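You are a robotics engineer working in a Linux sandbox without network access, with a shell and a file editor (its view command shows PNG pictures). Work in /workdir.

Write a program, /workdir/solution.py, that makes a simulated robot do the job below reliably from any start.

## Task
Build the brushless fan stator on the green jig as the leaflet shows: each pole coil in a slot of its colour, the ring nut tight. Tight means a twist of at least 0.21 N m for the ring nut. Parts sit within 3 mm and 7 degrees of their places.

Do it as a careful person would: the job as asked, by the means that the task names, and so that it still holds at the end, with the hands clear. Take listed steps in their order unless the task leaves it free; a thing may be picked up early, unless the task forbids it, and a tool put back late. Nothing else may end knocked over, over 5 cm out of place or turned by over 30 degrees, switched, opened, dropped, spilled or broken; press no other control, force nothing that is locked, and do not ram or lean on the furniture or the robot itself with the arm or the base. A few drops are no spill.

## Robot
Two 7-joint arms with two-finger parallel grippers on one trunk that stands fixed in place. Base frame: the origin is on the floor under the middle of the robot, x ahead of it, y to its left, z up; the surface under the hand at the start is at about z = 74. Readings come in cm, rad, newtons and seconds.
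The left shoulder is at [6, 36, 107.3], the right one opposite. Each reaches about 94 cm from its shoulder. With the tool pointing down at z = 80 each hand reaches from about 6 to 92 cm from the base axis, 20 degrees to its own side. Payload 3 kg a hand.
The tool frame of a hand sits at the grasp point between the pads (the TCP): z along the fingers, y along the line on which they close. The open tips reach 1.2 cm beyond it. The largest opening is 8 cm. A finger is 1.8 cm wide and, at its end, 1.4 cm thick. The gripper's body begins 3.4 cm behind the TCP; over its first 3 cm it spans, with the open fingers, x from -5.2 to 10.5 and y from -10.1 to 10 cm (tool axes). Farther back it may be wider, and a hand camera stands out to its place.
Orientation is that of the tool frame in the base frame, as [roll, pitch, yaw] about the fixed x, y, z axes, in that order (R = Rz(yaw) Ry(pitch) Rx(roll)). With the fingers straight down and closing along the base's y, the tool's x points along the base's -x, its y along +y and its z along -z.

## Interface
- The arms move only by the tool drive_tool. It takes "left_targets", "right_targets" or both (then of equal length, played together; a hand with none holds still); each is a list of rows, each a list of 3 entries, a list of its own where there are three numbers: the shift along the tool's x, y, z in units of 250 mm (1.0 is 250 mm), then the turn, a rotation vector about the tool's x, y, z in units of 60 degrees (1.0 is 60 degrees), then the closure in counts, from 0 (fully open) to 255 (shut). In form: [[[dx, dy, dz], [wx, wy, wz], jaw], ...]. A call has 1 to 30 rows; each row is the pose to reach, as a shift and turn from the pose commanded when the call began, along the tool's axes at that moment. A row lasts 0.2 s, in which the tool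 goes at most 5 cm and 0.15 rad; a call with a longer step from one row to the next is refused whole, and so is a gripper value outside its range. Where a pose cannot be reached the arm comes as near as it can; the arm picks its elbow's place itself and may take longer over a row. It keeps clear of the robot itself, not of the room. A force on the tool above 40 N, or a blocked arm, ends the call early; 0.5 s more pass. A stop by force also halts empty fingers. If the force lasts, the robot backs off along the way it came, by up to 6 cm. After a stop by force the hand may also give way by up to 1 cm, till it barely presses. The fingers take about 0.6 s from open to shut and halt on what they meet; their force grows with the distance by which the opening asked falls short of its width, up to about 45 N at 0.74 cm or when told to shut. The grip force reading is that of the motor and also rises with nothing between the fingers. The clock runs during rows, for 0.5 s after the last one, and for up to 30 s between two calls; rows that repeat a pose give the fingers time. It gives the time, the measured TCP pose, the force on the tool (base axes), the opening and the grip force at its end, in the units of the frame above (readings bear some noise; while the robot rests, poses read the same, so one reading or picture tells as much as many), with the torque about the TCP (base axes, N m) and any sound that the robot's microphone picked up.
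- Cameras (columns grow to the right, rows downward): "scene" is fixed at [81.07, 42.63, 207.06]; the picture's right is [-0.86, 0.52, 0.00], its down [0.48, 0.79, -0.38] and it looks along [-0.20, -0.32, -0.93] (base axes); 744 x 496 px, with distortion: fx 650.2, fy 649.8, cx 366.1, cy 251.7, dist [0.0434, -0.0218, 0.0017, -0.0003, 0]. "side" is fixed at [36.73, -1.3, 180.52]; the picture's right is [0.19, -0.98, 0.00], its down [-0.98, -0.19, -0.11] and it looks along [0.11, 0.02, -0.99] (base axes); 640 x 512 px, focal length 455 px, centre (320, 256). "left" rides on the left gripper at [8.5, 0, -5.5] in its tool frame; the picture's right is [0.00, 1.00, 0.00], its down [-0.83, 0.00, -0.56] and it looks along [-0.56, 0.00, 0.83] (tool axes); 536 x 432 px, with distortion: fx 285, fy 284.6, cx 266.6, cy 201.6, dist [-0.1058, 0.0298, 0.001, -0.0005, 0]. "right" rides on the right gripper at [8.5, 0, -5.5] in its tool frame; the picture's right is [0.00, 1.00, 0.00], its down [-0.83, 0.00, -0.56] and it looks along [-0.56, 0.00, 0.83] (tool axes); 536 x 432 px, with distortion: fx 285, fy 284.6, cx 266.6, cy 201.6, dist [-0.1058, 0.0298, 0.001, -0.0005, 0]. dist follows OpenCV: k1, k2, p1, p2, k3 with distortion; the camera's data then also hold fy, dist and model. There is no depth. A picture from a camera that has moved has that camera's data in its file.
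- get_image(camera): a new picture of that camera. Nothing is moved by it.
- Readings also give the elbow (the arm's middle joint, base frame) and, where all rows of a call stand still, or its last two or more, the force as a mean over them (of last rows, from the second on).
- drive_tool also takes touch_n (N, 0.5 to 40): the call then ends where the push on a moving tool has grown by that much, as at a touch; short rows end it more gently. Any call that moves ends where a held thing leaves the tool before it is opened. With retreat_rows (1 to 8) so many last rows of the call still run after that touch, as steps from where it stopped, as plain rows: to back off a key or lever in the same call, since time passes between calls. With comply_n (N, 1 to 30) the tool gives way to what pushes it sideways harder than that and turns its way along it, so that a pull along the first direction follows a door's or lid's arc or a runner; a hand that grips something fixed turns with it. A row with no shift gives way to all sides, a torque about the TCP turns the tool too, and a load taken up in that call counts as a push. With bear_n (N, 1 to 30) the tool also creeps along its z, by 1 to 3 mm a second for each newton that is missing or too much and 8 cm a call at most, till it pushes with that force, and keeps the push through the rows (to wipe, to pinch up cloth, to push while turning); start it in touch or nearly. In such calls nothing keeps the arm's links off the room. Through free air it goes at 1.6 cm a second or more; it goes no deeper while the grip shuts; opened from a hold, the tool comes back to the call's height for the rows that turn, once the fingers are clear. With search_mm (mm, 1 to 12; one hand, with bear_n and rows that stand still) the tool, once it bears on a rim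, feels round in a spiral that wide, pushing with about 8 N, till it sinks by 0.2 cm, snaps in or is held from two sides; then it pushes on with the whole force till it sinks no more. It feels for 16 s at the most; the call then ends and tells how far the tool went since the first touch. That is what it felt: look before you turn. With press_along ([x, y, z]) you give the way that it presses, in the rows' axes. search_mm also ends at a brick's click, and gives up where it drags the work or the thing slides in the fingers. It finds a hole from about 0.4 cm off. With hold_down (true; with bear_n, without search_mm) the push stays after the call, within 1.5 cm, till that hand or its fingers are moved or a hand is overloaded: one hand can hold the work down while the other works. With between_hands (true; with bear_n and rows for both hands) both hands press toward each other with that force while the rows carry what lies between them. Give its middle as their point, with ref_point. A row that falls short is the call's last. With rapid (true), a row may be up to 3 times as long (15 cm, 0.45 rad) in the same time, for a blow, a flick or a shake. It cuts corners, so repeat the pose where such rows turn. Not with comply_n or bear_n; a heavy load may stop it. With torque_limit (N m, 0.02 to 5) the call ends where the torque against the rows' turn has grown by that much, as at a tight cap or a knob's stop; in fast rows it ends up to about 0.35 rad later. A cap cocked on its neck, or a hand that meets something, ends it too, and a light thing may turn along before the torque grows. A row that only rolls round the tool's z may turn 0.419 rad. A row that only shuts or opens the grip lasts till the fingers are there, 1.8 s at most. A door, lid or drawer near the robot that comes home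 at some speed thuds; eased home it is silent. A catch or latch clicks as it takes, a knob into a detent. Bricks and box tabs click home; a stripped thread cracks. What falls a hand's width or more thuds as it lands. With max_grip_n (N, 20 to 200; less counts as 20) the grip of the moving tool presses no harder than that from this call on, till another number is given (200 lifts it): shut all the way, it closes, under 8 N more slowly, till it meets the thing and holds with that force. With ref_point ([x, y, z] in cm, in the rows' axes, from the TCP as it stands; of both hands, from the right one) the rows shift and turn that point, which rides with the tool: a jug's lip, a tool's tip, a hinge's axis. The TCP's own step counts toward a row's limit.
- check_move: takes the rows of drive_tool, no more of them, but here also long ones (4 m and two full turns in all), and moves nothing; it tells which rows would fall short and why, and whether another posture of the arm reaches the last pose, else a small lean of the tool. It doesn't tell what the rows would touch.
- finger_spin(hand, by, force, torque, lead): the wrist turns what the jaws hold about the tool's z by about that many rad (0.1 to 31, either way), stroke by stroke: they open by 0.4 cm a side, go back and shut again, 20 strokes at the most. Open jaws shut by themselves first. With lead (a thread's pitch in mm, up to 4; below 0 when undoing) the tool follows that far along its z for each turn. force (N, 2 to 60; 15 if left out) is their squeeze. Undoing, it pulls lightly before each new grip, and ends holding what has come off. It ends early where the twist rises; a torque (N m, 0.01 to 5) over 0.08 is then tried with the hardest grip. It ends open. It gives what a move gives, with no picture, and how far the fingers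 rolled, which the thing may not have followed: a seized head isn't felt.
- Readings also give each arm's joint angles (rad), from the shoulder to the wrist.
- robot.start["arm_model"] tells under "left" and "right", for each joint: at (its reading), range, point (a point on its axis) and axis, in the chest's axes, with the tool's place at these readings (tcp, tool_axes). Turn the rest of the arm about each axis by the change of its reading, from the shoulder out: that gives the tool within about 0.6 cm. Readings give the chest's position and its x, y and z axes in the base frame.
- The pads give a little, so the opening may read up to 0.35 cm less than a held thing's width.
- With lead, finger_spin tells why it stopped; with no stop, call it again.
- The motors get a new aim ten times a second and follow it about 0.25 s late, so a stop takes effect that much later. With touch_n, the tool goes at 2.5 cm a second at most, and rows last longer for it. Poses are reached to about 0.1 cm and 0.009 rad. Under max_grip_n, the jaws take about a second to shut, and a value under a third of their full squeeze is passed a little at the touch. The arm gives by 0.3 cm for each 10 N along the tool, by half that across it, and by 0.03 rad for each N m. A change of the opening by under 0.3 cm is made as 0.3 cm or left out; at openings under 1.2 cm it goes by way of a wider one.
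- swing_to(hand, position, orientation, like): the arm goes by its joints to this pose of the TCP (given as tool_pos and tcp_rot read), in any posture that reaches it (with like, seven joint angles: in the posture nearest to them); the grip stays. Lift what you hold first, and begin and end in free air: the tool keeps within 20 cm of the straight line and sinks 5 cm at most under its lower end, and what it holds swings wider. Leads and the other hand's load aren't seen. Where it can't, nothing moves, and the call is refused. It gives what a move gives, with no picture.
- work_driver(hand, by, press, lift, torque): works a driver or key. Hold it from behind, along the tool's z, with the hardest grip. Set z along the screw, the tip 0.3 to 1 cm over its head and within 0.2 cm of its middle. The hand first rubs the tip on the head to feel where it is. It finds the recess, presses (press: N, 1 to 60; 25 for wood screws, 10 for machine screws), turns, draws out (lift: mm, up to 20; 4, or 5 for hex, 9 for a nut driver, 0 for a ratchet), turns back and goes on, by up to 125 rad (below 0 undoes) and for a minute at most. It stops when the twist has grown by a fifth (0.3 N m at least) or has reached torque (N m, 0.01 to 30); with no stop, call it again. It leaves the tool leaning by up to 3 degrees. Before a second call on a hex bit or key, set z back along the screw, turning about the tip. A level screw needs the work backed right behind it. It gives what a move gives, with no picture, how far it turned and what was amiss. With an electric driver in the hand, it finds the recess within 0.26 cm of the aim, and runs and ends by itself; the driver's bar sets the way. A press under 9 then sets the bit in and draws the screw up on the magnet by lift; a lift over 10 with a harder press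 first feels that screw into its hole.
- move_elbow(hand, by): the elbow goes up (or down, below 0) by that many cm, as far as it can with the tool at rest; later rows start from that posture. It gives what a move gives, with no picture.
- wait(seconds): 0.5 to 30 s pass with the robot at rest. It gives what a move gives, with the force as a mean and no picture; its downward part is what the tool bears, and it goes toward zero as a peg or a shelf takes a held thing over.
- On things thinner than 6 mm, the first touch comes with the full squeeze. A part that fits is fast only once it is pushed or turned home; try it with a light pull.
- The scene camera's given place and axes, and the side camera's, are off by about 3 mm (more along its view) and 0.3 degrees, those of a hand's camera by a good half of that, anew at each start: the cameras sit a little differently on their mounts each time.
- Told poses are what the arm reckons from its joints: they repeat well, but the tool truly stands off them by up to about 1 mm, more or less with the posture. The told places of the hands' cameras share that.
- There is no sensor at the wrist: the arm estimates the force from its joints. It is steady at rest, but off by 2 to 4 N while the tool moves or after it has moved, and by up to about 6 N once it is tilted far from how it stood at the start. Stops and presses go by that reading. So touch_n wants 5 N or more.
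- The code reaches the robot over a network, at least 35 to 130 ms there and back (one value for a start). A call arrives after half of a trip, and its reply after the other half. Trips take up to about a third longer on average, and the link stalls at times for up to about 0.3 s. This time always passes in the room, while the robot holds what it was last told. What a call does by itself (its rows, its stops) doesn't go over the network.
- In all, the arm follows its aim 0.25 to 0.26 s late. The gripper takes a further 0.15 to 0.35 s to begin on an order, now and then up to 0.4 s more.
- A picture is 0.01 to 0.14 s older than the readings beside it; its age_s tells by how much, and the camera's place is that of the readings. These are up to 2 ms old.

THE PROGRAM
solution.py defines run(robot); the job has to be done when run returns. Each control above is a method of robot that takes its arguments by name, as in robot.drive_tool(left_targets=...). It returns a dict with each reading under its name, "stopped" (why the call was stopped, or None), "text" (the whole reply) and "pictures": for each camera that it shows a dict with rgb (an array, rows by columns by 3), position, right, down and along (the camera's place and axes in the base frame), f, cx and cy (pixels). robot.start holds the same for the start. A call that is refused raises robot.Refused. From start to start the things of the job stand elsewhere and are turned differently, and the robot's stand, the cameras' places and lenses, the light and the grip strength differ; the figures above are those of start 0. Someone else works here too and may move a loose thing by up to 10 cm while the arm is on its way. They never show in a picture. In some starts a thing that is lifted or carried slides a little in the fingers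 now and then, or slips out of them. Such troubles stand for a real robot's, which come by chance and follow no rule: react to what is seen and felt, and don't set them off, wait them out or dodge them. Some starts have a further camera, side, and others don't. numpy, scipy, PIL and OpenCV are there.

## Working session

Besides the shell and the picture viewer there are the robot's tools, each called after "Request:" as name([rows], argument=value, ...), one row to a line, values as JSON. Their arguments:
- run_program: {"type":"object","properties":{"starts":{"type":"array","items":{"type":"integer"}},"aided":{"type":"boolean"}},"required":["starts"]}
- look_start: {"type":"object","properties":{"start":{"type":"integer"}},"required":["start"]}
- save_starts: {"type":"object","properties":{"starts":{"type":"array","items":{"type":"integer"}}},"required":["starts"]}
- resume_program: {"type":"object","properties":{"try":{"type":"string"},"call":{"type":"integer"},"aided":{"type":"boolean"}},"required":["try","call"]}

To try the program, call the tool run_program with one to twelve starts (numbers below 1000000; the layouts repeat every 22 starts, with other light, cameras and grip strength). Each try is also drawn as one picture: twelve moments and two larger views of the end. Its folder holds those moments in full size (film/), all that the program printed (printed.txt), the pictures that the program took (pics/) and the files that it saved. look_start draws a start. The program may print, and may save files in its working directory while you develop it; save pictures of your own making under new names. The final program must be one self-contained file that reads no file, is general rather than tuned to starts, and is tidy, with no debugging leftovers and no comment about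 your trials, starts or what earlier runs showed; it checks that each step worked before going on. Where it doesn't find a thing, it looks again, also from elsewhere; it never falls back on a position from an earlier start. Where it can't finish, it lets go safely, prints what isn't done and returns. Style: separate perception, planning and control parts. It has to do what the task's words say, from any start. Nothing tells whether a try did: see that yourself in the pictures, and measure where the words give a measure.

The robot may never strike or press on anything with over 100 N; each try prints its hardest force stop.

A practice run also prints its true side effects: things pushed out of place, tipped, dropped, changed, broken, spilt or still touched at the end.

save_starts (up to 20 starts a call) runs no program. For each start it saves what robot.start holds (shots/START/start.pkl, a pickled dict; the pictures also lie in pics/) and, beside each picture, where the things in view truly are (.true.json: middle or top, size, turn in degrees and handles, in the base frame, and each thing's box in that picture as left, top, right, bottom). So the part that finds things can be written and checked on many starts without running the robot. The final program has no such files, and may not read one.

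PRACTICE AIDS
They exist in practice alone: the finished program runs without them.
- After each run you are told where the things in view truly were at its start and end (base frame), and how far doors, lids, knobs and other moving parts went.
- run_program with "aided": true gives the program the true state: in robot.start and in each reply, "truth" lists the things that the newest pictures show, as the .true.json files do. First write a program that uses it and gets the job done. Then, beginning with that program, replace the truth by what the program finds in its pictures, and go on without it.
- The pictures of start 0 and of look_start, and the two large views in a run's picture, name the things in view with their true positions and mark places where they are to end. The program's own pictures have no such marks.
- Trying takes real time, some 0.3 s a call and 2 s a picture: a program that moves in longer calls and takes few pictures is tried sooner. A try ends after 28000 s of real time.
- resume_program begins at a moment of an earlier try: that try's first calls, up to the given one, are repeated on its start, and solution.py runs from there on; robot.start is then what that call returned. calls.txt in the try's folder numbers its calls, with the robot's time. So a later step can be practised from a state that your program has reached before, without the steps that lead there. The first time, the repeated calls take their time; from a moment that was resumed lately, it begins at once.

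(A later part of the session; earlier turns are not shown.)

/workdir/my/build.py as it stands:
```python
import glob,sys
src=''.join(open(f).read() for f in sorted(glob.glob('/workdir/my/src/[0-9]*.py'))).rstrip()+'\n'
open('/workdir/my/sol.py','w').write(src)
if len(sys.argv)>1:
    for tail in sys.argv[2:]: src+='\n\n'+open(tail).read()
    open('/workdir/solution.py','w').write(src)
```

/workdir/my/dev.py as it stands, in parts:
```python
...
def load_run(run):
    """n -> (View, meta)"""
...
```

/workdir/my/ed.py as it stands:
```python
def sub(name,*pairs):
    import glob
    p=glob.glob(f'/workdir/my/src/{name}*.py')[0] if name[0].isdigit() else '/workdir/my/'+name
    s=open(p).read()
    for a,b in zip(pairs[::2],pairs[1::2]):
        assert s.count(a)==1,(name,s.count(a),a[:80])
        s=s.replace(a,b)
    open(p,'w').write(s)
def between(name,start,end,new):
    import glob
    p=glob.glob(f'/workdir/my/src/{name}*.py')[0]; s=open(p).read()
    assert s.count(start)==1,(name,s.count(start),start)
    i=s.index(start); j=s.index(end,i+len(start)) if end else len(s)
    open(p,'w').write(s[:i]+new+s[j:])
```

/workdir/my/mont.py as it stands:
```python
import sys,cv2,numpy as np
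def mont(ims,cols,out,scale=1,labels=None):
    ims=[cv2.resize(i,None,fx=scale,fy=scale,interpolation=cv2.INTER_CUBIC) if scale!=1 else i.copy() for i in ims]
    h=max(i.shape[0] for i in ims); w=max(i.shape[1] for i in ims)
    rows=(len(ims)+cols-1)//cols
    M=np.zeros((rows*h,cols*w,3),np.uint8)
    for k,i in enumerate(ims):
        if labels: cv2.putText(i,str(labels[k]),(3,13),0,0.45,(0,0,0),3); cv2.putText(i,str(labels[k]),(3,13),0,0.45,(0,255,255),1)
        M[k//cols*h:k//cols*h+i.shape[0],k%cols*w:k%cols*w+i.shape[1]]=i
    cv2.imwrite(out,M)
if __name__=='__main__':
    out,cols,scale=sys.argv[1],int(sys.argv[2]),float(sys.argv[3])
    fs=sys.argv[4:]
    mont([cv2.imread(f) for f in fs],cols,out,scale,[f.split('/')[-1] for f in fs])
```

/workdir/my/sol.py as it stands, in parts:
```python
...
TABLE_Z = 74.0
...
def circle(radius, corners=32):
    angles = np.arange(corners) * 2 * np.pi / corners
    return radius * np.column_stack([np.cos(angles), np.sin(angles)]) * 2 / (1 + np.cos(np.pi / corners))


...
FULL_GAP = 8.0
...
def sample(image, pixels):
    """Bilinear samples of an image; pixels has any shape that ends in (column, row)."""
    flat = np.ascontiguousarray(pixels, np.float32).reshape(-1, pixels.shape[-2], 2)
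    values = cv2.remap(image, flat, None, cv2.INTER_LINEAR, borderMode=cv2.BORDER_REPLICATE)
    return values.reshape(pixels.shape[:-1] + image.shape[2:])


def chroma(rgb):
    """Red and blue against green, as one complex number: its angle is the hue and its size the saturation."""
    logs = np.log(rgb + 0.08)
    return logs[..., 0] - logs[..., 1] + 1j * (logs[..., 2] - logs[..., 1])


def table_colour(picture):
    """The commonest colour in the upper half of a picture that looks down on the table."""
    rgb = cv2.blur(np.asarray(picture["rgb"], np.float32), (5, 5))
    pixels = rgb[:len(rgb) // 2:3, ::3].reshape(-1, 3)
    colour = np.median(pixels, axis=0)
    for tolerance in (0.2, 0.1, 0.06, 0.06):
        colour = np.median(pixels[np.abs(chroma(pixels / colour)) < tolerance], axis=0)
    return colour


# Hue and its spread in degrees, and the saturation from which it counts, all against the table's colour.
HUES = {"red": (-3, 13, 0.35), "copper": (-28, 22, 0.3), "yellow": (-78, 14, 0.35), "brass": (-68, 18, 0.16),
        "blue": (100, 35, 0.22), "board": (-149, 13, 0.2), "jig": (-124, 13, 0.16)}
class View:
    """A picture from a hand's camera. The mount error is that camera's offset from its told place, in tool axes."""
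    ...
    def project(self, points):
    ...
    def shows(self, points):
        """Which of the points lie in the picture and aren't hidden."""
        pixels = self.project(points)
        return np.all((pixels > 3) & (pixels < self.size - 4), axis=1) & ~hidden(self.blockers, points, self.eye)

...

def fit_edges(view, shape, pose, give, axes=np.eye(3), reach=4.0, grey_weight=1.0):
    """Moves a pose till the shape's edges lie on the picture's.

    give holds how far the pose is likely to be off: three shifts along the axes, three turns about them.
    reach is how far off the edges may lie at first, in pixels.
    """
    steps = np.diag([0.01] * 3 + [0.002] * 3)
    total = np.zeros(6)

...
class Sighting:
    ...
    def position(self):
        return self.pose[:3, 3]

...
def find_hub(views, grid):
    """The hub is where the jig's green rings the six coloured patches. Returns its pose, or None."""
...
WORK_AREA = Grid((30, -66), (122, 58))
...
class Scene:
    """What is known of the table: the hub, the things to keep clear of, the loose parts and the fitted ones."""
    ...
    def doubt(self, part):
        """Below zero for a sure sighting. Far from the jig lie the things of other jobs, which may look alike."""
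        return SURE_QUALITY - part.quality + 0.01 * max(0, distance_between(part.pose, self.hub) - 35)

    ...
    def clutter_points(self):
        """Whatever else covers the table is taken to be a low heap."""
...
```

Request:
run_program(starts=[4,5,6,7,11,17], aided=true)

```text
start 4: the program ran to its end; ended at 462 s after 233 calls; force stops 0; side effects: none; picture: runs/011_start4/film.png
truly, at the start (base frame, cm): red pole coil middle [59.8, 10.7, 75.5], turned -148.0 degrees; yellow pole coil middle [55.2, -13.9, 75.5], turned -126.0 degrees; blue pole coil middle [76.2, -11.1, 75.5], turned 165.0 degrees; red pole coil middle [56.8, 19.3, 75.5], turned 113.0 degrees; yellow pole coil middle [82.3, 14.8, 75.5], turned 25.0 degrees; blue pole coil middle [49.2, 14.6, 75.5], turned -60.0 degrees; clamp disc middle [64.3, -19.9, 74.7], turned 71.0 degrees; nylon spacer middle [38.1, -22.4, 74.6], turned 51.0 degrees; driver board middle [74.9, -26.8, 74.7], turned 105.0 degrees; ring nut middle [55.0, -0.3, 74.7], turned -173.0 degrees; spares box lid flap middle [44.7, 26.9, 74.1], turned to 0.0 degrees (shut 90.0, open 0.0); spares box left lid wing middle [55.2, 36.2, 74.1], turned to 0.0 degrees (shut 90.0, open 0.0); stator hub middle [65.7, -7.0, 80.0], turned -90.0 degrees; spares box lid middle [44.7, 36.5, 74.1], turned to 0.0 degrees (shut 90.0, open 0.0); spares box left back ear middle [56.2, 46.6, 74.1], turned to 0.0 degrees (shut 90.0, open 0.0); rotor ring middle [76.7, -44.5, 74.8], turned -90.0 degrees
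truly, at the end (base frame, cm): red pole coil middle [65.7, -11.1, 78.9], turned -90.0 degrees; yellow pole coil middle [69.3, -9.1, 78.9], turned -30.0 degrees; blue pole coil middle [69.3, -4.9, 78.9], turned 30.0 degrees; red pole coil middle [65.7, -2.8, 78.9], turned 90.0 degrees; yellow pole coil middle [62.1, -4.9, 78.9], turned 149.0 degrees; blue pole coil middle [62.2, -9.0, 78.9], turned -150.0 degrees; clamp disc middle [65.8, -7.0, 80.3], turned 68.0 degrees; nylon spacer middle [65.7, -7.0, 81.6], turned 82.0 degrees; driver board middle [65.7, -7.1, 82.9], turned 149.0 degrees; ring nut middle [65.7, -7.0, 85.4], turned 155.0 degrees; spares box back wall middle [44.7, 46.6, 74.1], turned to -0.0 degrees (shut 90.0, open 0.0); spares box middle [44.7, 57.2, 74.1], turned 180.0 degrees; spares box left back ear middle [56.2, 46.6, 74.1], turned to 0.0 degrees (shut 90.0, open 0.0); spares box right back ear middle [33.2, 46.6, 74.1], turned to 0.0 degrees (shut 90.0, open 0.0); top cover middle [61.9, -52.5, 76.0], turned -90.0 degrees; spares box lid middle [44.7, 36.5, 74.1], turned to 0.0 degrees (shut 90.0, open 0.0)
truly, parts that move: spares box lid flap turns from 90 (shut) to 0 (open) degrees: 0 at the start, 0 to 0 on the way, 0 at the end; spares box left lid wing turns from 90 (shut) to 0 (open) degrees: 0 at the start, 0 to 0 on the way, 0 at the end; spares box lid turns from 90 (shut) to 0 (open) degrees: 0 at the start, 0 to 0 on the way, 0 at the end; spares box left back ear turns from 90 (shut) to 0 (open) degrees: 0 at the start, 0 to 0 on the way, 0 at the end; spares box right lid wing turns from 90 (shut) to 0 (open) degrees: 0 at the start, 0 to 0 on the way, 0 at the end; spares box back wall turns from 90 (shut) to 0 (open)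 degrees: -0 at the start, -0 to -0 on the way, -0 at the end; spares box right back ear turns from 90 (shut) to 0 (open) degrees: 0 at the start, 0 to 0 on the way, 0 at the end; spares box left side turns from 90 (shut) to 0 (open) degrees: 0 at the start, 0 to 0 on the way, 0 at the end
Setback with the red coil: the fingers didn't get hold of the red coil
The stator is built and its ring nut is tight.

start 5: the program ran to its end; ended at 98 s after 42 calls; force stops 0; side effects: none; picture: runs/011_start5/film.png
truly, at the start (base frame, cm): red pole coil middle [68.4, -12.5, 75.5], turned -77.0 degrees; yellow pole coil middle [70.8, 21.2, 75.5], turned -19.0 degrees; blue pole coil middle [54.9, 15.3, 75.5], turned 140.0 degrees; red pole coil middle [85.5, 0.7, 75.5], turned -159.0 degrees; yellow pole coil middle [84.6, 24.1, 75.5], turned 33.0 degrees; blue pole coil middle [60.7, 6.2, 75.5], turned 141.0 degrees; clamp disc middle [52.7, -22.5, 74.7], turned -131.0 degrees; nylon spacer middle [71.8, 8.1, 74.6], turned -110.0 degrees; driver board middle [80.4, -23.7, 74.7], turned 80.0 degrees; ring nut middle [70.3, -28.4, 74.7], turned -175.0 degrees; spares box lid flap middle [54.7, 31.9, 74.1], turned to 0.0 degrees (shut 90.0, open 0.0); stator hub middle [75.7, -2.0, 80.0], turned -90.0 degrees
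truly, at the end (base frame, cm): red pole coil middle [75.7, 2.0, 78.9], turned 90.0 degrees; yellow pole coil middle [70.8, 21.2, 75.5], turned -19.0 degrees; blue pole coil middle [54.9, 15.3, 75.5], turned 140.0 degrees; red pole coil middle [85.5, 0.7, 75.5], turned -159.0 degrees; yellow pole coil middle [84.6, 24.1, 75.5], turned 33.0 degrees; blue pole coil middle [60.7, 6.2, 75.5], turned 141.0 degrees; clamp disc middle [52.7, -22.5, 74.7], turned -131.0 degrees; nylon spacer middle [71.8, 8.1, 74.6], turned -110.0 degrees; driver board middle [80.4, -23.7, 74.7], turned 80.0 degrees; ring nut middle [70.3, -28.4, 74.7], turned -175.0 degrees; stator hub middle [75.7, -2.1, 80.0], turned -90.0 degrees; leaflet middle [104.5, -2.3, 87.3], turned -89.0 degrees; spares box right back ear middle [43.2, 51.6, 74.1], turned to 0.0 degrees (shut 90.0, open 0.0); spares box right lid wing middle [44.2, 41.2, 74.1], turned to 0.0 degrees (shut 90.0, open 0.0); spares box back wall middle [54.7, 51.6, 74.1], turned to -0.0 degrees (shut 90.0, open 0.0); spares box right side middle [43.1, 62.2, 74.1], turned to 0.0 degrees (shut 90.0, open 0.0)
truly, parts that move: spares box lid flap turns from 90 (shut) to 0 (open) degrees: 0 at the start, 0 to 0 on the way, 0 at the end; spares box right lid wing turns from 90 (shut) to 0 (open) degrees: 0 at the start, 0 to 0 on the way, 0 at the end; spares box lid turns from 90 (shut) to 0 (open) degrees: 0 at the start, 0 to 0 on the way, 0 at the end; spares box right back ear turns from 90 (shut) to 0 (open) degrees: 0 at the start, 0 to 0 on the way, 0 at the end; spares box left lid wing turns from 90 (shut) to 0 (open) degrees: 0 at the start, 0 to 0 on the way, 0 at the end; spares box left back ear turns from 90 (shut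) to 0 (open) degrees: 0 at the start, 0 to 0 on the way, 0 at the end; spares box right side turns from 90 (shut) to 0 (open) degrees: 0 at the start, 0 to 0 on the way, 0 at the end; spares box right front ear turns from 90 (shut) to 0 (open) degrees: -0 at the start, -0 to -0 on the way, -0 at the end
Stopped: no red coil was found that the hand can take. Not fitted: red coil, yellow coil, yellow coil, blue coil, blue coil, clamp disc, nylon spacer, driver board, ring nut.

start 6: the program ran to its end; ended at 414 s after 211 calls; force stops 0; side effects: none; picture: runs/011_start6/film.png
truly, at the start (base frame, cm): red pole coil middle [63.9, -23.9, 75.5], turned -18.0 degrees; yellow pole coil middle [76.0, -20.4, 75.5], turned 157.0 degrees; blue pole coil middle [71.8, 3.3, 75.5], turned 129.0 degrees; red pole coil middle [79.7, 1.5, 75.5], turned 77.0 degrees; yellow pole coil middle [83.2, 15.6, 75.5], turned 62.0 degrees; blue pole coil middle [46.7, 6.0, 75.5], turned 128.0 degrees; clamp disc middle [55.6, -36.3, 74.7], turned 3.0 degrees; nylon spacer middle [64.4, 1.4, 74.6], turned -6.0 degrees; driver board middle [69.0, -36.6, 74.7], turned -111.0 degrees; ring nut middle [54.0, -24.7, 74.7], turned -44.0 degrees; stator hub middle [65.7, -12.0, 80.0], turned -90.0 degrees; top cover middle [61.9, -57.5, 76.0], turned -90.0 degrees; spares box left lid wing middle [55.2, 31.2, 74.1], turned to 0.0 degrees (shut 90.0, open 0.0); spares box lid flap middle [44.7, 21.9, 74.1], turned to 0.0 degrees (shut 90.0, open 0.0)
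truly, at the end (base frame, cm): red pole coil middle [65.7, -7.9, 78.9], turned 89.0 degrees; yellow pole coil middle [62.2, -10.0, 78.9], turned 150.0 degrees; blue pole coil middle [62.2, -14.1, 78.9], turned -149.0 degrees; red pole coil middle [65.7, -16.1, 78.9], turned -89.0 degrees; yellow pole coil middle [69.2, -14.1, 78.9], turned -30.0 degrees; blue pole coil middle [69.3, -10.0, 78.9], turned 30.0 degrees; clamp disc middle [65.7, -12.1, 80.3], turned 32.0 degrees; nylon spacer middle [65.7, -12.0, 81.6], turned 23.0 degrees; driver board middle [65.7, -12.1, 82.9], turned -89.0 degrees; ring nut middle [65.7, -12.0, 85.4], turned -46.0 degrees; spares box middle [44.7, 52.2, 74.1], turned 180.0 degrees; spares box back wall middle [44.7, 41.6, 74.1], turned to -0.0 degrees (shut 90.0, open 0.0); spares box left side middle [56.3, 52.2, 74.1], turned to 0.0 degrees (shut 90.0, open 0.0); spares box right side middle [33.1, 52.2, 74.1], turned to 0.0 degrees (shut 90.0, open 0.0); spares box left back ear middle [56.2, 41.6, 74.1], turned to 0.0 degrees (shut 90.0, open 0.0); spares box right back ear middle [33.2, 41.6, 74.1], turned to 0.0 degrees (shut 90.0, open 0.0)
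truly, parts that move: spares box left lid wing turns from 90 (shut) to 0 (open) degrees: 0 at the start, 0 to 0 on the way, 0 at the end; spares box lid flap turns from 90 (shut) to 0 (open) degrees: 0 at the start, 0 to 0 on the way, 0 at the end; spares box lid turns from 90 (shut) to 0 (open) degrees: 0 at the start, 0 to 0 on the way, 0 at the end; spares box right lid wing turns from 90 (shut) to 0 (open) degrees: 0 at the start, 0 to 0 on the way, 0 at the end; spares box back wall turns from 90 (shut) to 0 (open) degrees: -0 at the start, -0 to -0 on the way, -0 at the end; spares box left back ear turns from 90 (shut) to 0 (open) degrees: 0 at the start, 0 to 0 on the way, 0 at the end; spares box right side turns from 90 (shut) to 0 (open) degrees: 0 at the start, 0 to 0 on the way, 0 at the end; spares box right back ear turns from 90 (shut) to 0 (open) degrees: 0 at the start, 0 to 0 on the way, 0 at the end
Setback with the red coil: the fingers met something over the red coil
The stator is built and its ring nut is tight.

start 7: the program ran to its end; ended at 458 s after 232 calls; force stops 0; side effects: none; picture: runs/011_start7/film.png
truly, at the start (base frame, cm): red pole coil middle [53.9, -1.0, 75.5], turned 150.0 degrees; yellow pole coil middle [82.3, 0.7, 75.5], turned 1.0 degrees; blue pole coil middle [66.2, -5.0, 75.5], turned 169.0 degrees; red pole coil middle [74.3, 14.9, 75.5], turned -31.0 degrees; yellow pole coil middle [58.5, -11.8, 75.5], turned -107.0 degrees; blue pole coil middle [85.0, -27.1, 75.5], turned 28.0 degrees; clamp disc middle [55.9, -21.6, 74.7], turned 33.0 degrees; nylon spacer middle [82.4, -35.1, 74.6], turned 158.0 degrees; driver board middle [51.8, -43.2, 74.7], turned 99.0 degrees; ring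 nut middle [70.4, -33.3, 74.7], turned -177.0 degrees; spares box lid flap middle [54.7, 16.9, 74.1], turned to 0.0 degrees (shut 90.0, open 0.0); spares box left lid wing middle [65.2, 26.2, 74.1], turned to 0.0 degrees (shut 90.0, open 0.0); spares box lid middle [54.7, 26.5, 74.1], turned to 0.0 degrees (shut 90.0, open 0.0); spares box right lid wing middle [44.2, 26.2, 74.1], turned to 0.0 degrees (shut 90.0, open 0.0); stator hub middle [75.7, -17.0, 80.0], turned -90.0 degrees; spares box left back ear middle [66.2, 36.6, 74.1], turned to 0.0 degrees (shut 90.0, open 0.0)
truly, at the end (base frame, cm): red pole coil middle [75.7, -13.0, 78.9], turned 90.0 degrees; yellow pole coil middle [79.1, -19.0, 78.9], turned -30.0 degrees; blue pole coil middle [79.2, -15.0, 78.9], turned 30.0 degrees; red pole coil middle [75.6, -21.1, 78.9], turned -94.0 degrees; yellow pole coil middle [72.1, -14.9, 78.9], turned 150.0 degrees; blue pole coil middle [72.0, -19.1, 78.9], turned -150.0 degrees; clamp disc middle [75.6, -17.0, 80.3], turned 31.0 degrees; nylon spacer middle [75.6, -17.0, 81.6], turned 159.0 degrees; driver board middle [75.6, -17.0, 82.9], turned 150.0 degrees; ring nut middle [75.7, -17.0, 85.4], turned -179.0 degrees; spares box right side middle [43.1, 47.2, 74.1], turned to 0.0 degrees (shut 90.0, open 0.0); spares box right front ear middle [43.1, 57.9, 74.1], turned to -0.0 degrees (shut 90.0, open 0.0); spares box middle [54.7, 47.2, 74.1], turned 180.0 degrees; spares box front wall middle [54.7, 57.7, 74.1], turned to -0.0 degrees (shut 90.0, open 0.0); spares box right back ear middle [43.2, 36.6, 74.1], turned to 0.0 degrees (shut 90.0, open 0.0); spares box wall top middle [54.7, 60.5, 74.1], turned to -0.0 degrees (shut 90.0, open 0.0)
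truly, parts that move: spares box lid flap turns from 90 (shut) to 0 (open) degrees: 0 at the start, 0 to 0 on the way, 0 at the end; spares box left lid wing turns from 90 (shut) to 0 (open) degrees: 0 at the start, 0 to 0 on the way, 0 at the end; spares box lid turns from 90 (shut) to 0 (open) degrees: 0 at the start, 0 to 0 on the way, 0 at the end; spares box right lid wing turns from 90 (shut) to 0 (open) degrees: 0 at the start, 0 to 0 on the way, 0 at the end; spares box left back ear turns from 90 (shut) to 0 (open) degrees: 0 at the start, 0 to 0 on the way, 0 at the end; spares box right back ear turns from 90 (shut) to 0 (open) degrees: 0 at the start, 0 to 0 on the way, 0 at the end; spares box back wall turns from 90 (shut) to 0 (open) degrees: -0 at the start, -0 to -0 on the way, -0 at the end; spares box right side turns from 90 (shut) to 0 (open) degrees: 0 at the start, 0 to 0 on the way, 0 at the end
Setback with the driver board: stopped in row 5 (right hand): the held thing left the tool; the commanded pose is now the measured one
The stator is built and its ring nut is tight.

start 11: the program ran to its end; ended at 473 s after 245 calls; force stops 0; side effects: none; picture: runs/011_start11/film.png
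truly, at the start (base frame, cm): red pole coil middle [43.3, -6.2, 75.5], turned 55.0 degrees; yellow pole coil middle [71.1, 1.0, 75.5], turned 150.0 degrees; blue pole coil middle [61.1, -11.8, 75.5], turned -129.0 degrees; red pole coil middle [78.2, 11.3, 75.5], turned -44.0 degrees; yellow pole coil middle [65.3, 15.1, 75.5], turned -150.0 degrees; blue pole coil middle [79.3, -8.5, 75.5], turned -170.0 degrees; clamp disc middle [69.0, -37.7, 74.7], turned 167.0 degrees; nylon spacer middle [77.5, -33.2, 74.6], turned -10.0 degrees; driver board middle [58.5, -27.3, 74.7], turned 75.0 degrees; ring nut middle [70.3, -26.8, 74.7], turned -104.0 degrees; spares box left lid wing middle [60.2, 26.2, 74.1], turned to 0.0 degrees (shut 90.0, open 0.0); spares box lid flap middle [49.7, 16.9, 74.1], turned to 0.0 degrees (shut 90.0, open 0.0); spares box lid middle [49.7, 26.5, 74.1], turned to 0.0 degrees (shut 90.0, open 0.0); spares box left back ear middle [61.2, 36.6, 74.1], turned to 0.0 degrees (shut 90.0, open 0.0); spares box back wall middle [49.7, 36.6, 74.1], turned to -0.0 degrees (shut 90.0, open 0.0); spares box right lid wing middle [39.2, 26.2, 74.1], turned to 0.0 degrees (shut 90.0, open 0.0)
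truly, at the end (base frame, cm): red pole coil middle [70.7, -12.8, 78.9], turned 91.0 degrees; yellow pole coil middle [74.3, -19.0, 78.9], turned -30.0 degrees; blue pole coil middle [67.2, -19.1, 78.9], turned -150.0 degrees; red pole coil middle [70.8, -21.1, 78.9], turned -88.0 degrees; yellow pole coil middle [67.2, -14.9, 78.9], turned 148.0 degrees; blue pole coil middle [74.3, -14.9, 78.9], turned 31.0 degrees; clamp disc middle [70.7, -17.0, 80.3], turned 165.0 degrees; nylon spacer middle [70.8, -17.1, 81.6], turned -11.0 degrees; driver board middle [70.8, -17.1, 82.9], turned 90.0 degrees; ring nut middle [70.7, -17.0, 85.4], turned -164.0 degrees; spares box middle [49.7, 47.2, 74.1], turned 180.0 degrees; spares box right side middle [38.1, 47.2, 74.1], turned to 0.0 degrees (shut 90.0, open 0.0); spares box front wall middle [49.7, 57.7, 74.1], turned to -0.0 degrees (shut 90.0, open 0.0); spares box right front ear middle [38.1, 57.9, 74.1], turned to -0.0 degrees (shut 90.0, open 0.0); spares box wall top middle [49.7, 60.5, 74.1], turned to -0.0 degrees (shut 90.0, open 0.0); spares box inner wall middle [49.7, 63.2, 74.1], turned to 0.0 degrees (shut 90.0, open 0.0)
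truly, parts that move: spares box left lid wing turns from 90 (shut) to 0 (open) degrees: 0 at the start, 0 to 0 on the way, 0 at the end; spares box lid flap turns from 90 (shut) to 0 (open) degrees: 0 at the start, 0 to 0 on the way, 0 at the end; spares box lid turns from 90 (shut) to 0 (open) degrees: 0 at the start, 0 to 0 on the way, 0 at the end; spares box left back ear turns from 90 (shut) to 0 (open) degrees: 0 at the start, 0 to 0 on the way, 0 at the end; spares box back wall turns from 90 (shut) to 0 (open) degrees: -0 at the start, -0 to -0 on the way, -0 at the end; spares box right lid wing turns from 90 (shut) to 0 (open) degrees: 0 at the start, 0 to 0 on the way, 0 at the end; spares box right back ear turns from 90 (shut) to 0 (open) degrees: 0 at the start, 0 to 0 on the way, 0 at the end; spares box right side turns from 90 (shut) to 0 (open) degrees: 0 at the start, 0 to 0 on the way, 0 at the end
Setback with the yellow coil: the fingers didn't get hold of the yellow coil
The stator is built and its ring nut is tight.

start 17: the program ran to its end; ended at 223 s after 108 calls; force stops 0; side effects: none; picture: runs/011_start17/film.png
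truly, at the start (base frame, cm): red pole coil middle [53.2, 9.8, 75.5], turned -111.0 degrees; yellow pole coil middle [46.2, -5.7, 75.5], turned 95.0 degrees; blue pole coil middle [64.4, 1.2, 75.5], turned 63.0 degrees; red pole coil middle [54.7, -24.8, 75.5], turned 22.0 degrees; yellow pole coil middle [71.5, 11.0, 75.5], turned -5.0 degrees; blue pole coil middle [89.4, 6.3, 75.5], turned -97.0 degrees; clamp disc middle [57.8, -48.5, 74.7], turned 99.0 degrees; nylon spacer middle [65.6, -28.2, 74.6], turned -100.0 degrees; driver board middle [65.0, -37.8, 74.7], turned -164.0 degrees; ring nut middle [52.7, -12.3, 74.7], turned -115.0 degrees; spares box lid flap middle [44.7, 16.9, 74.1], turned to 0.0 degrees (shut 90.0, open 0.0); spares box left lid wing middle [55.2, 26.2, 74.1], turned to 0.0 degrees (shut 90.0, open 0.0); spares box lid middle [44.7, 26.5, 74.1], turned to 0.0 degrees (shut 90.0, open 0.0); stator hub middle [65.7, -17.0, 80.0], turned -90.0 degrees; spares box left back ear middle [56.2, 36.6, 74.1], turned to 0.0 degrees (shut 90.0, open 0.0); top cover middle [61.9, -62.5, 76.0], turned -90.0 degrees
truly, at the end (base frame, cm): red pole coil middle [65.7, -21.1, 78.9], turned -89.0 degrees; yellow pole coil middle [62.2, -14.9, 78.9], turned 148.0 degrees; blue pole coil middle [69.4, -14.9, 78.9], turned 30.0 degrees; red pole coil middle [65.8, -12.9, 78.9], turned 88.0 degrees; yellow pole coil middle [69.4, -19.1, 78.9], turned -30.0 degrees; blue pole coil middle [89.4, 6.3, 75.5], turned -97.0 degrees; clamp disc middle [57.8, -48.5, 74.7], turned 99.0 degrees; nylon spacer middle [65.6, -28.2, 74.6], turned -100.0 degrees; driver board middle [65.0, -37.8, 74.7], turned -164.0 degrees; ring nut middle [52.7, -12.3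, 74.7], turned -115.0 degrees; stator hub middle [65.7, -17.0, 80.0], turned -90.0 degrees; leaflet middle [93.2, -21.6, 87.3], turned -90.0 degrees; spares box middle [44.7, 47.2, 74.1], turned 180.0 degrees; spares box front wall middle [44.7, 57.7, 74.1], turned to -0.0 degrees (shut 90.0, open 0.0); spares box wall top middle [44.7, 60.5, 74.1], turned to -0.0 degrees (shut 90.0, open 0.0); spares box left side middle [56.3, 47.2, 74.1], turned to 0.0 degrees (shut 90.0, open 0.0)
truly, parts that move: spares box lid flap turns from 90 (shut) to 0 (open) degrees: 0 at the start, 0 to 0 on the way, 0 at the end; spares box left lid wing turns from 90 (shut) to 0 (open) degrees: 0 at the start, 0 to 0 on the way, 0 at the end; spares box lid turns from 90 (shut) to 0 (open) degrees: 0 at the start, 0 to 0 on the way, 0 at the end; spares box left back ear turns from 90 (shut) to 0 (open) degrees: 0 at the start, 0 to 0 on the way, 0 at the end; spares box right lid wing turns from 90 (shut) to 0 (open) degrees: 0 at the start, 0 to 0 on the way, 0 at the end; spares box back wall turns from 90 (shut) to 0 (open) degrees: -0 at the start, -0 to -0 on the way, -0 at the end; spares box right back ear turns from 90 (shut) to 0 (open) degrees: 0 at the start, 0 to 0 on the way, 0 at the end; spares box front wall turns from 90 (shut) to 0 (open) degrees: -0 at the start, -0 to -0 on the way, -0 at the end
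Stopped: no blue coil was found that the hand can take. Not fitted: blue coil, clamp disc, nylon spacer, driver board, ring nut.
```

```bash
cd /workdir/my && python3 rep.py 011; for s in 4 6 11 7; do grep -B2 -A1 "PRINT Setback" ../runs/011_start$s/log.txt | cut -c1-130; done; grep -h -A9 "CHOOSE red" ../runs/011_start7/log.txt | tail -9 | cut -c1-150
```

```text
== 011_start4 462 c233 END
   114 c48 PRINT Setback with the red coil: the fingers didn't get hold of the red coil
   149 c69  DONE pic18 red coil q0.80 [0.05 0.28 0.03] 0deg TRUE [65.7, -2.7, 78.9] y90.0 t0
  plan rL rR rR yL yL> yL bL bR> bR> bR cR nL dR rR
  holds -4,0 0,-14 8,-8 6,-4 2,-6 -1,18 -3,3 -17,13 1,-1 -14,3
  seen .72 .76 .80 .73 .82 .77 .70 .76 .75 .64 .75 .78 .84 .82 .81 .85 seated .76 .80 .78 .72 .73 .76 .86 .61 .68 .34
== 011_start5 98 c42 END
   98 c42 PRINT Stopped: no red coil was found that the hand can take. Not fitted: red coil, yellow coil, yellow coil, blue coil, blue coil, clamp disc, nylon spacer, driver
  plan rR
  holds 0,2
  seen .72 seated .80
== 011_start6 414 c211 END
   108 c46 PRINT Setback with the red coil: the fingers met something over the red coil
  plan rR rL> rR yR yL> yR bR bR cR nR dR rR
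  holds 4,-6 1,-5 3,-5 -5,-2 1,-5 0,-2 -6,0 0,-6 1,-1 -4,-5
  seen .77 .71 .59 .82 .76 .72 .72 .75 .73 .78 .76 .78 .86 seated .76 .72 .73 .74 .75 .71 .85 .38 .51 .29
== 011_start7 458 c232 END
   343 c158  DONE pic31 blue coil q0.74 [-0.31 -0.16 -0.22] 1deg TRUE [72.0, -19.1, 78.9] y-150.0 t0
   405 c198 PRINT Setback with the driver board: stopped in row 5 (right hand): the held thing left the tool; the commanded pose is now the measured one
  plan rR rL> rR yR yL> yR bR bR> bR cR nR dR dR rR
  holds 2,6 -10,-1 6,-7 -1,-9 8,3 3,-12 -10,7 -11,5 -8,-4 -7,-4
  seen .80 .76 .79 .44 .76 .81 .76 .75 .74 .74 .79 .72 .78 .80 .77 .95 seated .78 .76 .69 .75 .71 .74 .81 .38 .79 .40
== 011_start11 473 c245 END
   187 c91 PRINT Setback with the yellow coil: the fingers didn't get hold of the yellow coil
  plan rR rL> rR yR yR yL> yR bR bL> bR cR nR dR rR> rR
  holds 3,-4 -1,1 -5,-8 -3,-2 -9,-9 -11,-3 1,2 5,-5 2,-2 0,-2
  seen .82 .80 .79 .77 .70 .77 .72 .68 .77 .72 .71 .73 .82 .67 .63 .93 .54 seated .77 .71 .74 .76 .74 .72 .84 .47 .57 .20
== 011_start17 222 c108 END
   222 c108 PRINT Stopped: no blue coil was found that the hand can take. Not fitted: blue coil, clamp disc, nylon spacer, driver board, ring nut.
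  plan rR rR yR yR bR
  holds -1,7 -7,5 -8,0 4,-7 4,-3
  seen .79 .77 .79 .76 .78 seated .78 .78 .74 .75 .75
107 c45  revise pic14 ['(56.90 19.23 75.49|-0 0 113) q0.80 TRUE [56.8, 19.3, 75.5] y113.0 t0'] cpu 2
112 c47  feel False [0.04 0.01 0.01] z76.40 F [-1.2  0.   1.6]
114 c48 PRINT Setback with the red coil: the fingers didn't get hold of the red coil
120 c52  revise pic15 ['(55.15 9.41 75.49|0 0 113) q0.73 TRUE [55.0, 9.5, 75.5] y114.0 t0'] cpu 1
103 c44  revise pic14 ['(79.70 1.53 75.49|0 -0 77) q0.71 TRUE [79.7, 1.5, 75.5] y77.0 t0'] cpu 2
108 c46  feel True [0.07 0.07 1.55] z77.58 F [0.2 1.  0.9]
108 c46 PRINT Setback with the red coil: the fingers met something over the red coil
113 c50  revise pic15 ['(75.58 -3.05 75.49|-0 0 72) q0.59 TRUE [75.6, -3.0, 75.5] y73.0 t0'] cpu 2
181 c88  revise pic21 ['(71.13 1.15 75.49|0 0 150) q0.77 TRUE [71.1, 1.0, 75.5] y150.0 t0'] cpu 1
186 c90  feel False [-0.    0.02 -0.07] z76.32 F [-1.5 -2.2 -0.2]
187 c91 PRINT Setback with the yellow coil: the fingers didn't get hold of the yellow coil
194 c95  revise pic22 ['(78.52 7.81 75.49|0 0 146) q0.72 TRUE [78.5, 7.7, 75.5] y147.0 t0'] cpu 1
403 c197  grasp gap 2.3 (0.04 0.00 0.96|tip 0.0)
405 c198 STOP stopped in row 5 (right hand): the held thing left the tool; the commanded pose is now the
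405 c198 PRINT Setback with the driver board: stopped in row 5 (right hand): the held thing left the tool; the commanded pose is n
410 c202  revise pic39 ['(51.45 -43.12 74.70|-0 -0 47) q0.80 TRUE [51.6, -43.1, 74.7] y108.0 t0'] cpu 0
134 c54  revise pic15 ['(61.88 5.85 75.49|-0 -0 -30) q0.79 TRUE [62.0, 6.0, 75.5] y-30.0 t0', '(66.08 -5.18 75.49|0 -0 168) q0.44 TRUE [62.0, 6.0, 75.
139 c56  feel False [ 0.09 -0.01 -0.05] z76.34 F [ 0.6 -1.   0.4]
140 c57  grasp gap 2.66 (0.44 0.00 0.86|tip 0.0)
145 c59  hold pic16 (0.34 0.00 0.85|tip 2.1) q0.72 (75.45 -21.16 84.09|0 -2 -90) TRUE [75.6, -21.1, 84.0] y-90.0 t0 cpu 0
145 c59  hub [ 0.01 -0.08 -0.03]
154 c64  feel True [ 0.06 -0.06  0.35] z79.76 F [-0.6  0.   0.7]
157 c67  DONE pic17 red coil q0.76 [-0.05 -0.06  0.06] 1deg TRUE [75.6, -21.1, 78.9] y-90.0 t0
157 c67 CHOOSE yellow coil (58.34 -11.76 75.49|-0 -0 -106) right final pick (58.25 -12.10 76.74|-180 -10 74) w2.7 goal (72.09 -15.03 78.90|0 0 150) cp
162 c70  revise pic18 ['(58.38 -11.81 75.49|0 0 -107) q0.76 TRUE [58.5, -11.8, 75.5] y-107.0 t0'] cpu 1
```

```bash
cd /workdir/my && cat >> dev.py <<'E'
def scene_of(run):
    V,M=load_run(run); vs=[V[n] for n in range(1,5)]; sc=Scene(vs,find_hub(vs,WORK_AREA)); return sc,V,M
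def draw_scene(sc,k=1):
    im=cv2.resize(cv2.cvtColor(sc.table.bare*200,cv2.COLOR_GRAY2BGR),None,fx=k,fy=k)
    f=lambda p:(int((p[1]+66)*4*k),int((p[0]-30)*4*k))
    for y,x in zip(WORK_AREA.ys,sc.table.foot_x): cv2.circle(im,f((x,y)),1,(0,0,255))
    for p in sc.clutter_points(): cv2.circle(im,f(p),0,(255,120,0))
    for p in sc.loose: cv2.circle(im,f(p.position),int(8*k),(0,255,0) if sc.doubt(p)<0 else (0,160,255))
    return im[::-1,::-1].copy()
E
python3 - <<'E'
from dev import *
ims=[]
for run in ('011_start5','011_start17','011_start4','011_start7'):
    sc,V,M=scene_of(run); ims.append(draw_scene(sc))
    print(run,[(p.kind.name,round(p.quality,2),p.position[:2].round()) for p in sc.loose if p.quality<.62])
    pickle.dump(dict(hub=sc.hub,table=sc.table,loose=[(p.kind.name,p.pose,p.quality) for p in sc.loose],fixed=sc.fixed_points),open(f'/tmp/{run}.pkl','wb'))
mont(ims,2,'a.png')
E
```

```text
011_start5 [('clamp disc', np.float64(0.61), array([ 53., -23.])), ('red coil', np.float64(0.45), array([ 87., -63.]))]
011_start17 [('blue coil', np.float64(0.61), array([89.,  6.])), ('clamp disc', np.float64(0.52), array([ 88., -65.]))]
011_start4 [('red coil', np.float64(0.6), array([56., 20.])), ('blue coil', np.float64(0.61), array([ 76., -12.])), ('clamp disc', np.float64(0.58), array([ 64., -57.]))]
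011_start7 [('clamp disc', np.float64(0.51), array([ 97., -65.]))]
```

View /workdir/my/a.png

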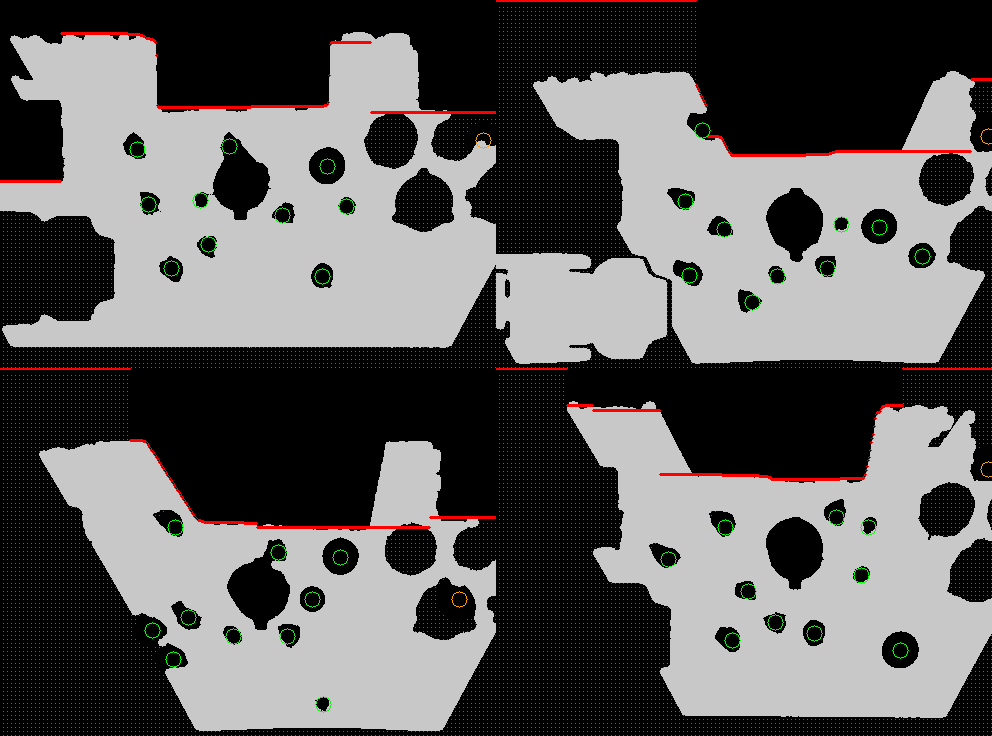

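```bash
cd /workdir/my && python3 - <<'E'
from ed import *
between('30','def table_colour(','# Hue and its','')
sub('30','''def fit_edges(view''','''def table_colour(picture):
    """The commonest colour of the table straight ahead of the robot. All other colours are judged against it."""
    view = View(picture, FULL_GAP, np.zeros(3), np.ones(3))
    points = np.array([(x, y, TABLE_Z) for x in np.arange(38, 75, 0.5) for y in np.arange(-14, 14, 0.5)])
    pixels = sample(cv2.blur(view.rgb, (5, 5)), view.project(points[view.shows(points)]))
    colour = np.median(pixels, axis=0)
    for tolerance in (0.2, 0.1, 0.06, 0.06):
        colour = np.median(pixels[np.abs(chroma(pixels / colour)) < tolerance], axis=0)
    return colour


def fit_edges(view''')
E
python3 build.py; python3 - <<'E'
from dev import *
ims=[]
for run in ('011_start5','011_start17','011_start4','011_start7','011_start6','011_start11','010_start1','010_start2','009_start0'):
    sc,V,M=scene_of(run); ims.append(draw_scene(sc))
    print(run,len(sc.loose),[(p.kind.name,float(round(p.quality,2)),p.position[:2].round().tolist()) for p in sc.loose if p.quality<.62])
    pickle.dump(dict(hub=sc.hub,table=sc.table,loose=[(p.kind.name,p.pose,p.quality) for p in sc.loose],fixed=sc.fixed_points),open(f'/tmp/{run}.pkl','wb'))
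mont(ims,3,'a.png',.85)
E
```

```text
011_start5 11 [('clamp disc', 0.6, [53.0, -23.0]), ('red coil', 0.45, [87.0, -63.0])]
011_start17 11 [('clamp disc', 0.53, [88.0, -65.0])]
011_start4 11 [('red coil', 0.6, [56.0, 20.0]), ('blue coil', 0.61, [76.0, -12.0]), ('clamp disc', 0.58, [64.0, -57.0])]
011_start7 11 [('clamp disc', 0.51, [97.0, -65.0])]
011_start6 10 []
011_start11 11 [('clamp disc', 0.53, [92.0, -68.0])]
010_start1 11 [('blue coil', 0.61, [86.0, 18.0]), ('yellow coil', 0.62, [53.0, 18.0]), ('blue coil', 0.57, [54.0, -3.0]), ('red coil', 0.49, [81.0, -61.0])]
010_start2 11 [('clamp disc', 0.54, [87.0, -66.0])]
009_start0 14 [('red coil', 0.52, [76.0, -54.0]), ('red coil', 0.5, [80.0, -51.0]), ('clamp disc', 0.56, [65.0, -45.0]), ('clamp disc', 0.52, [71.0, -68.0])]
```

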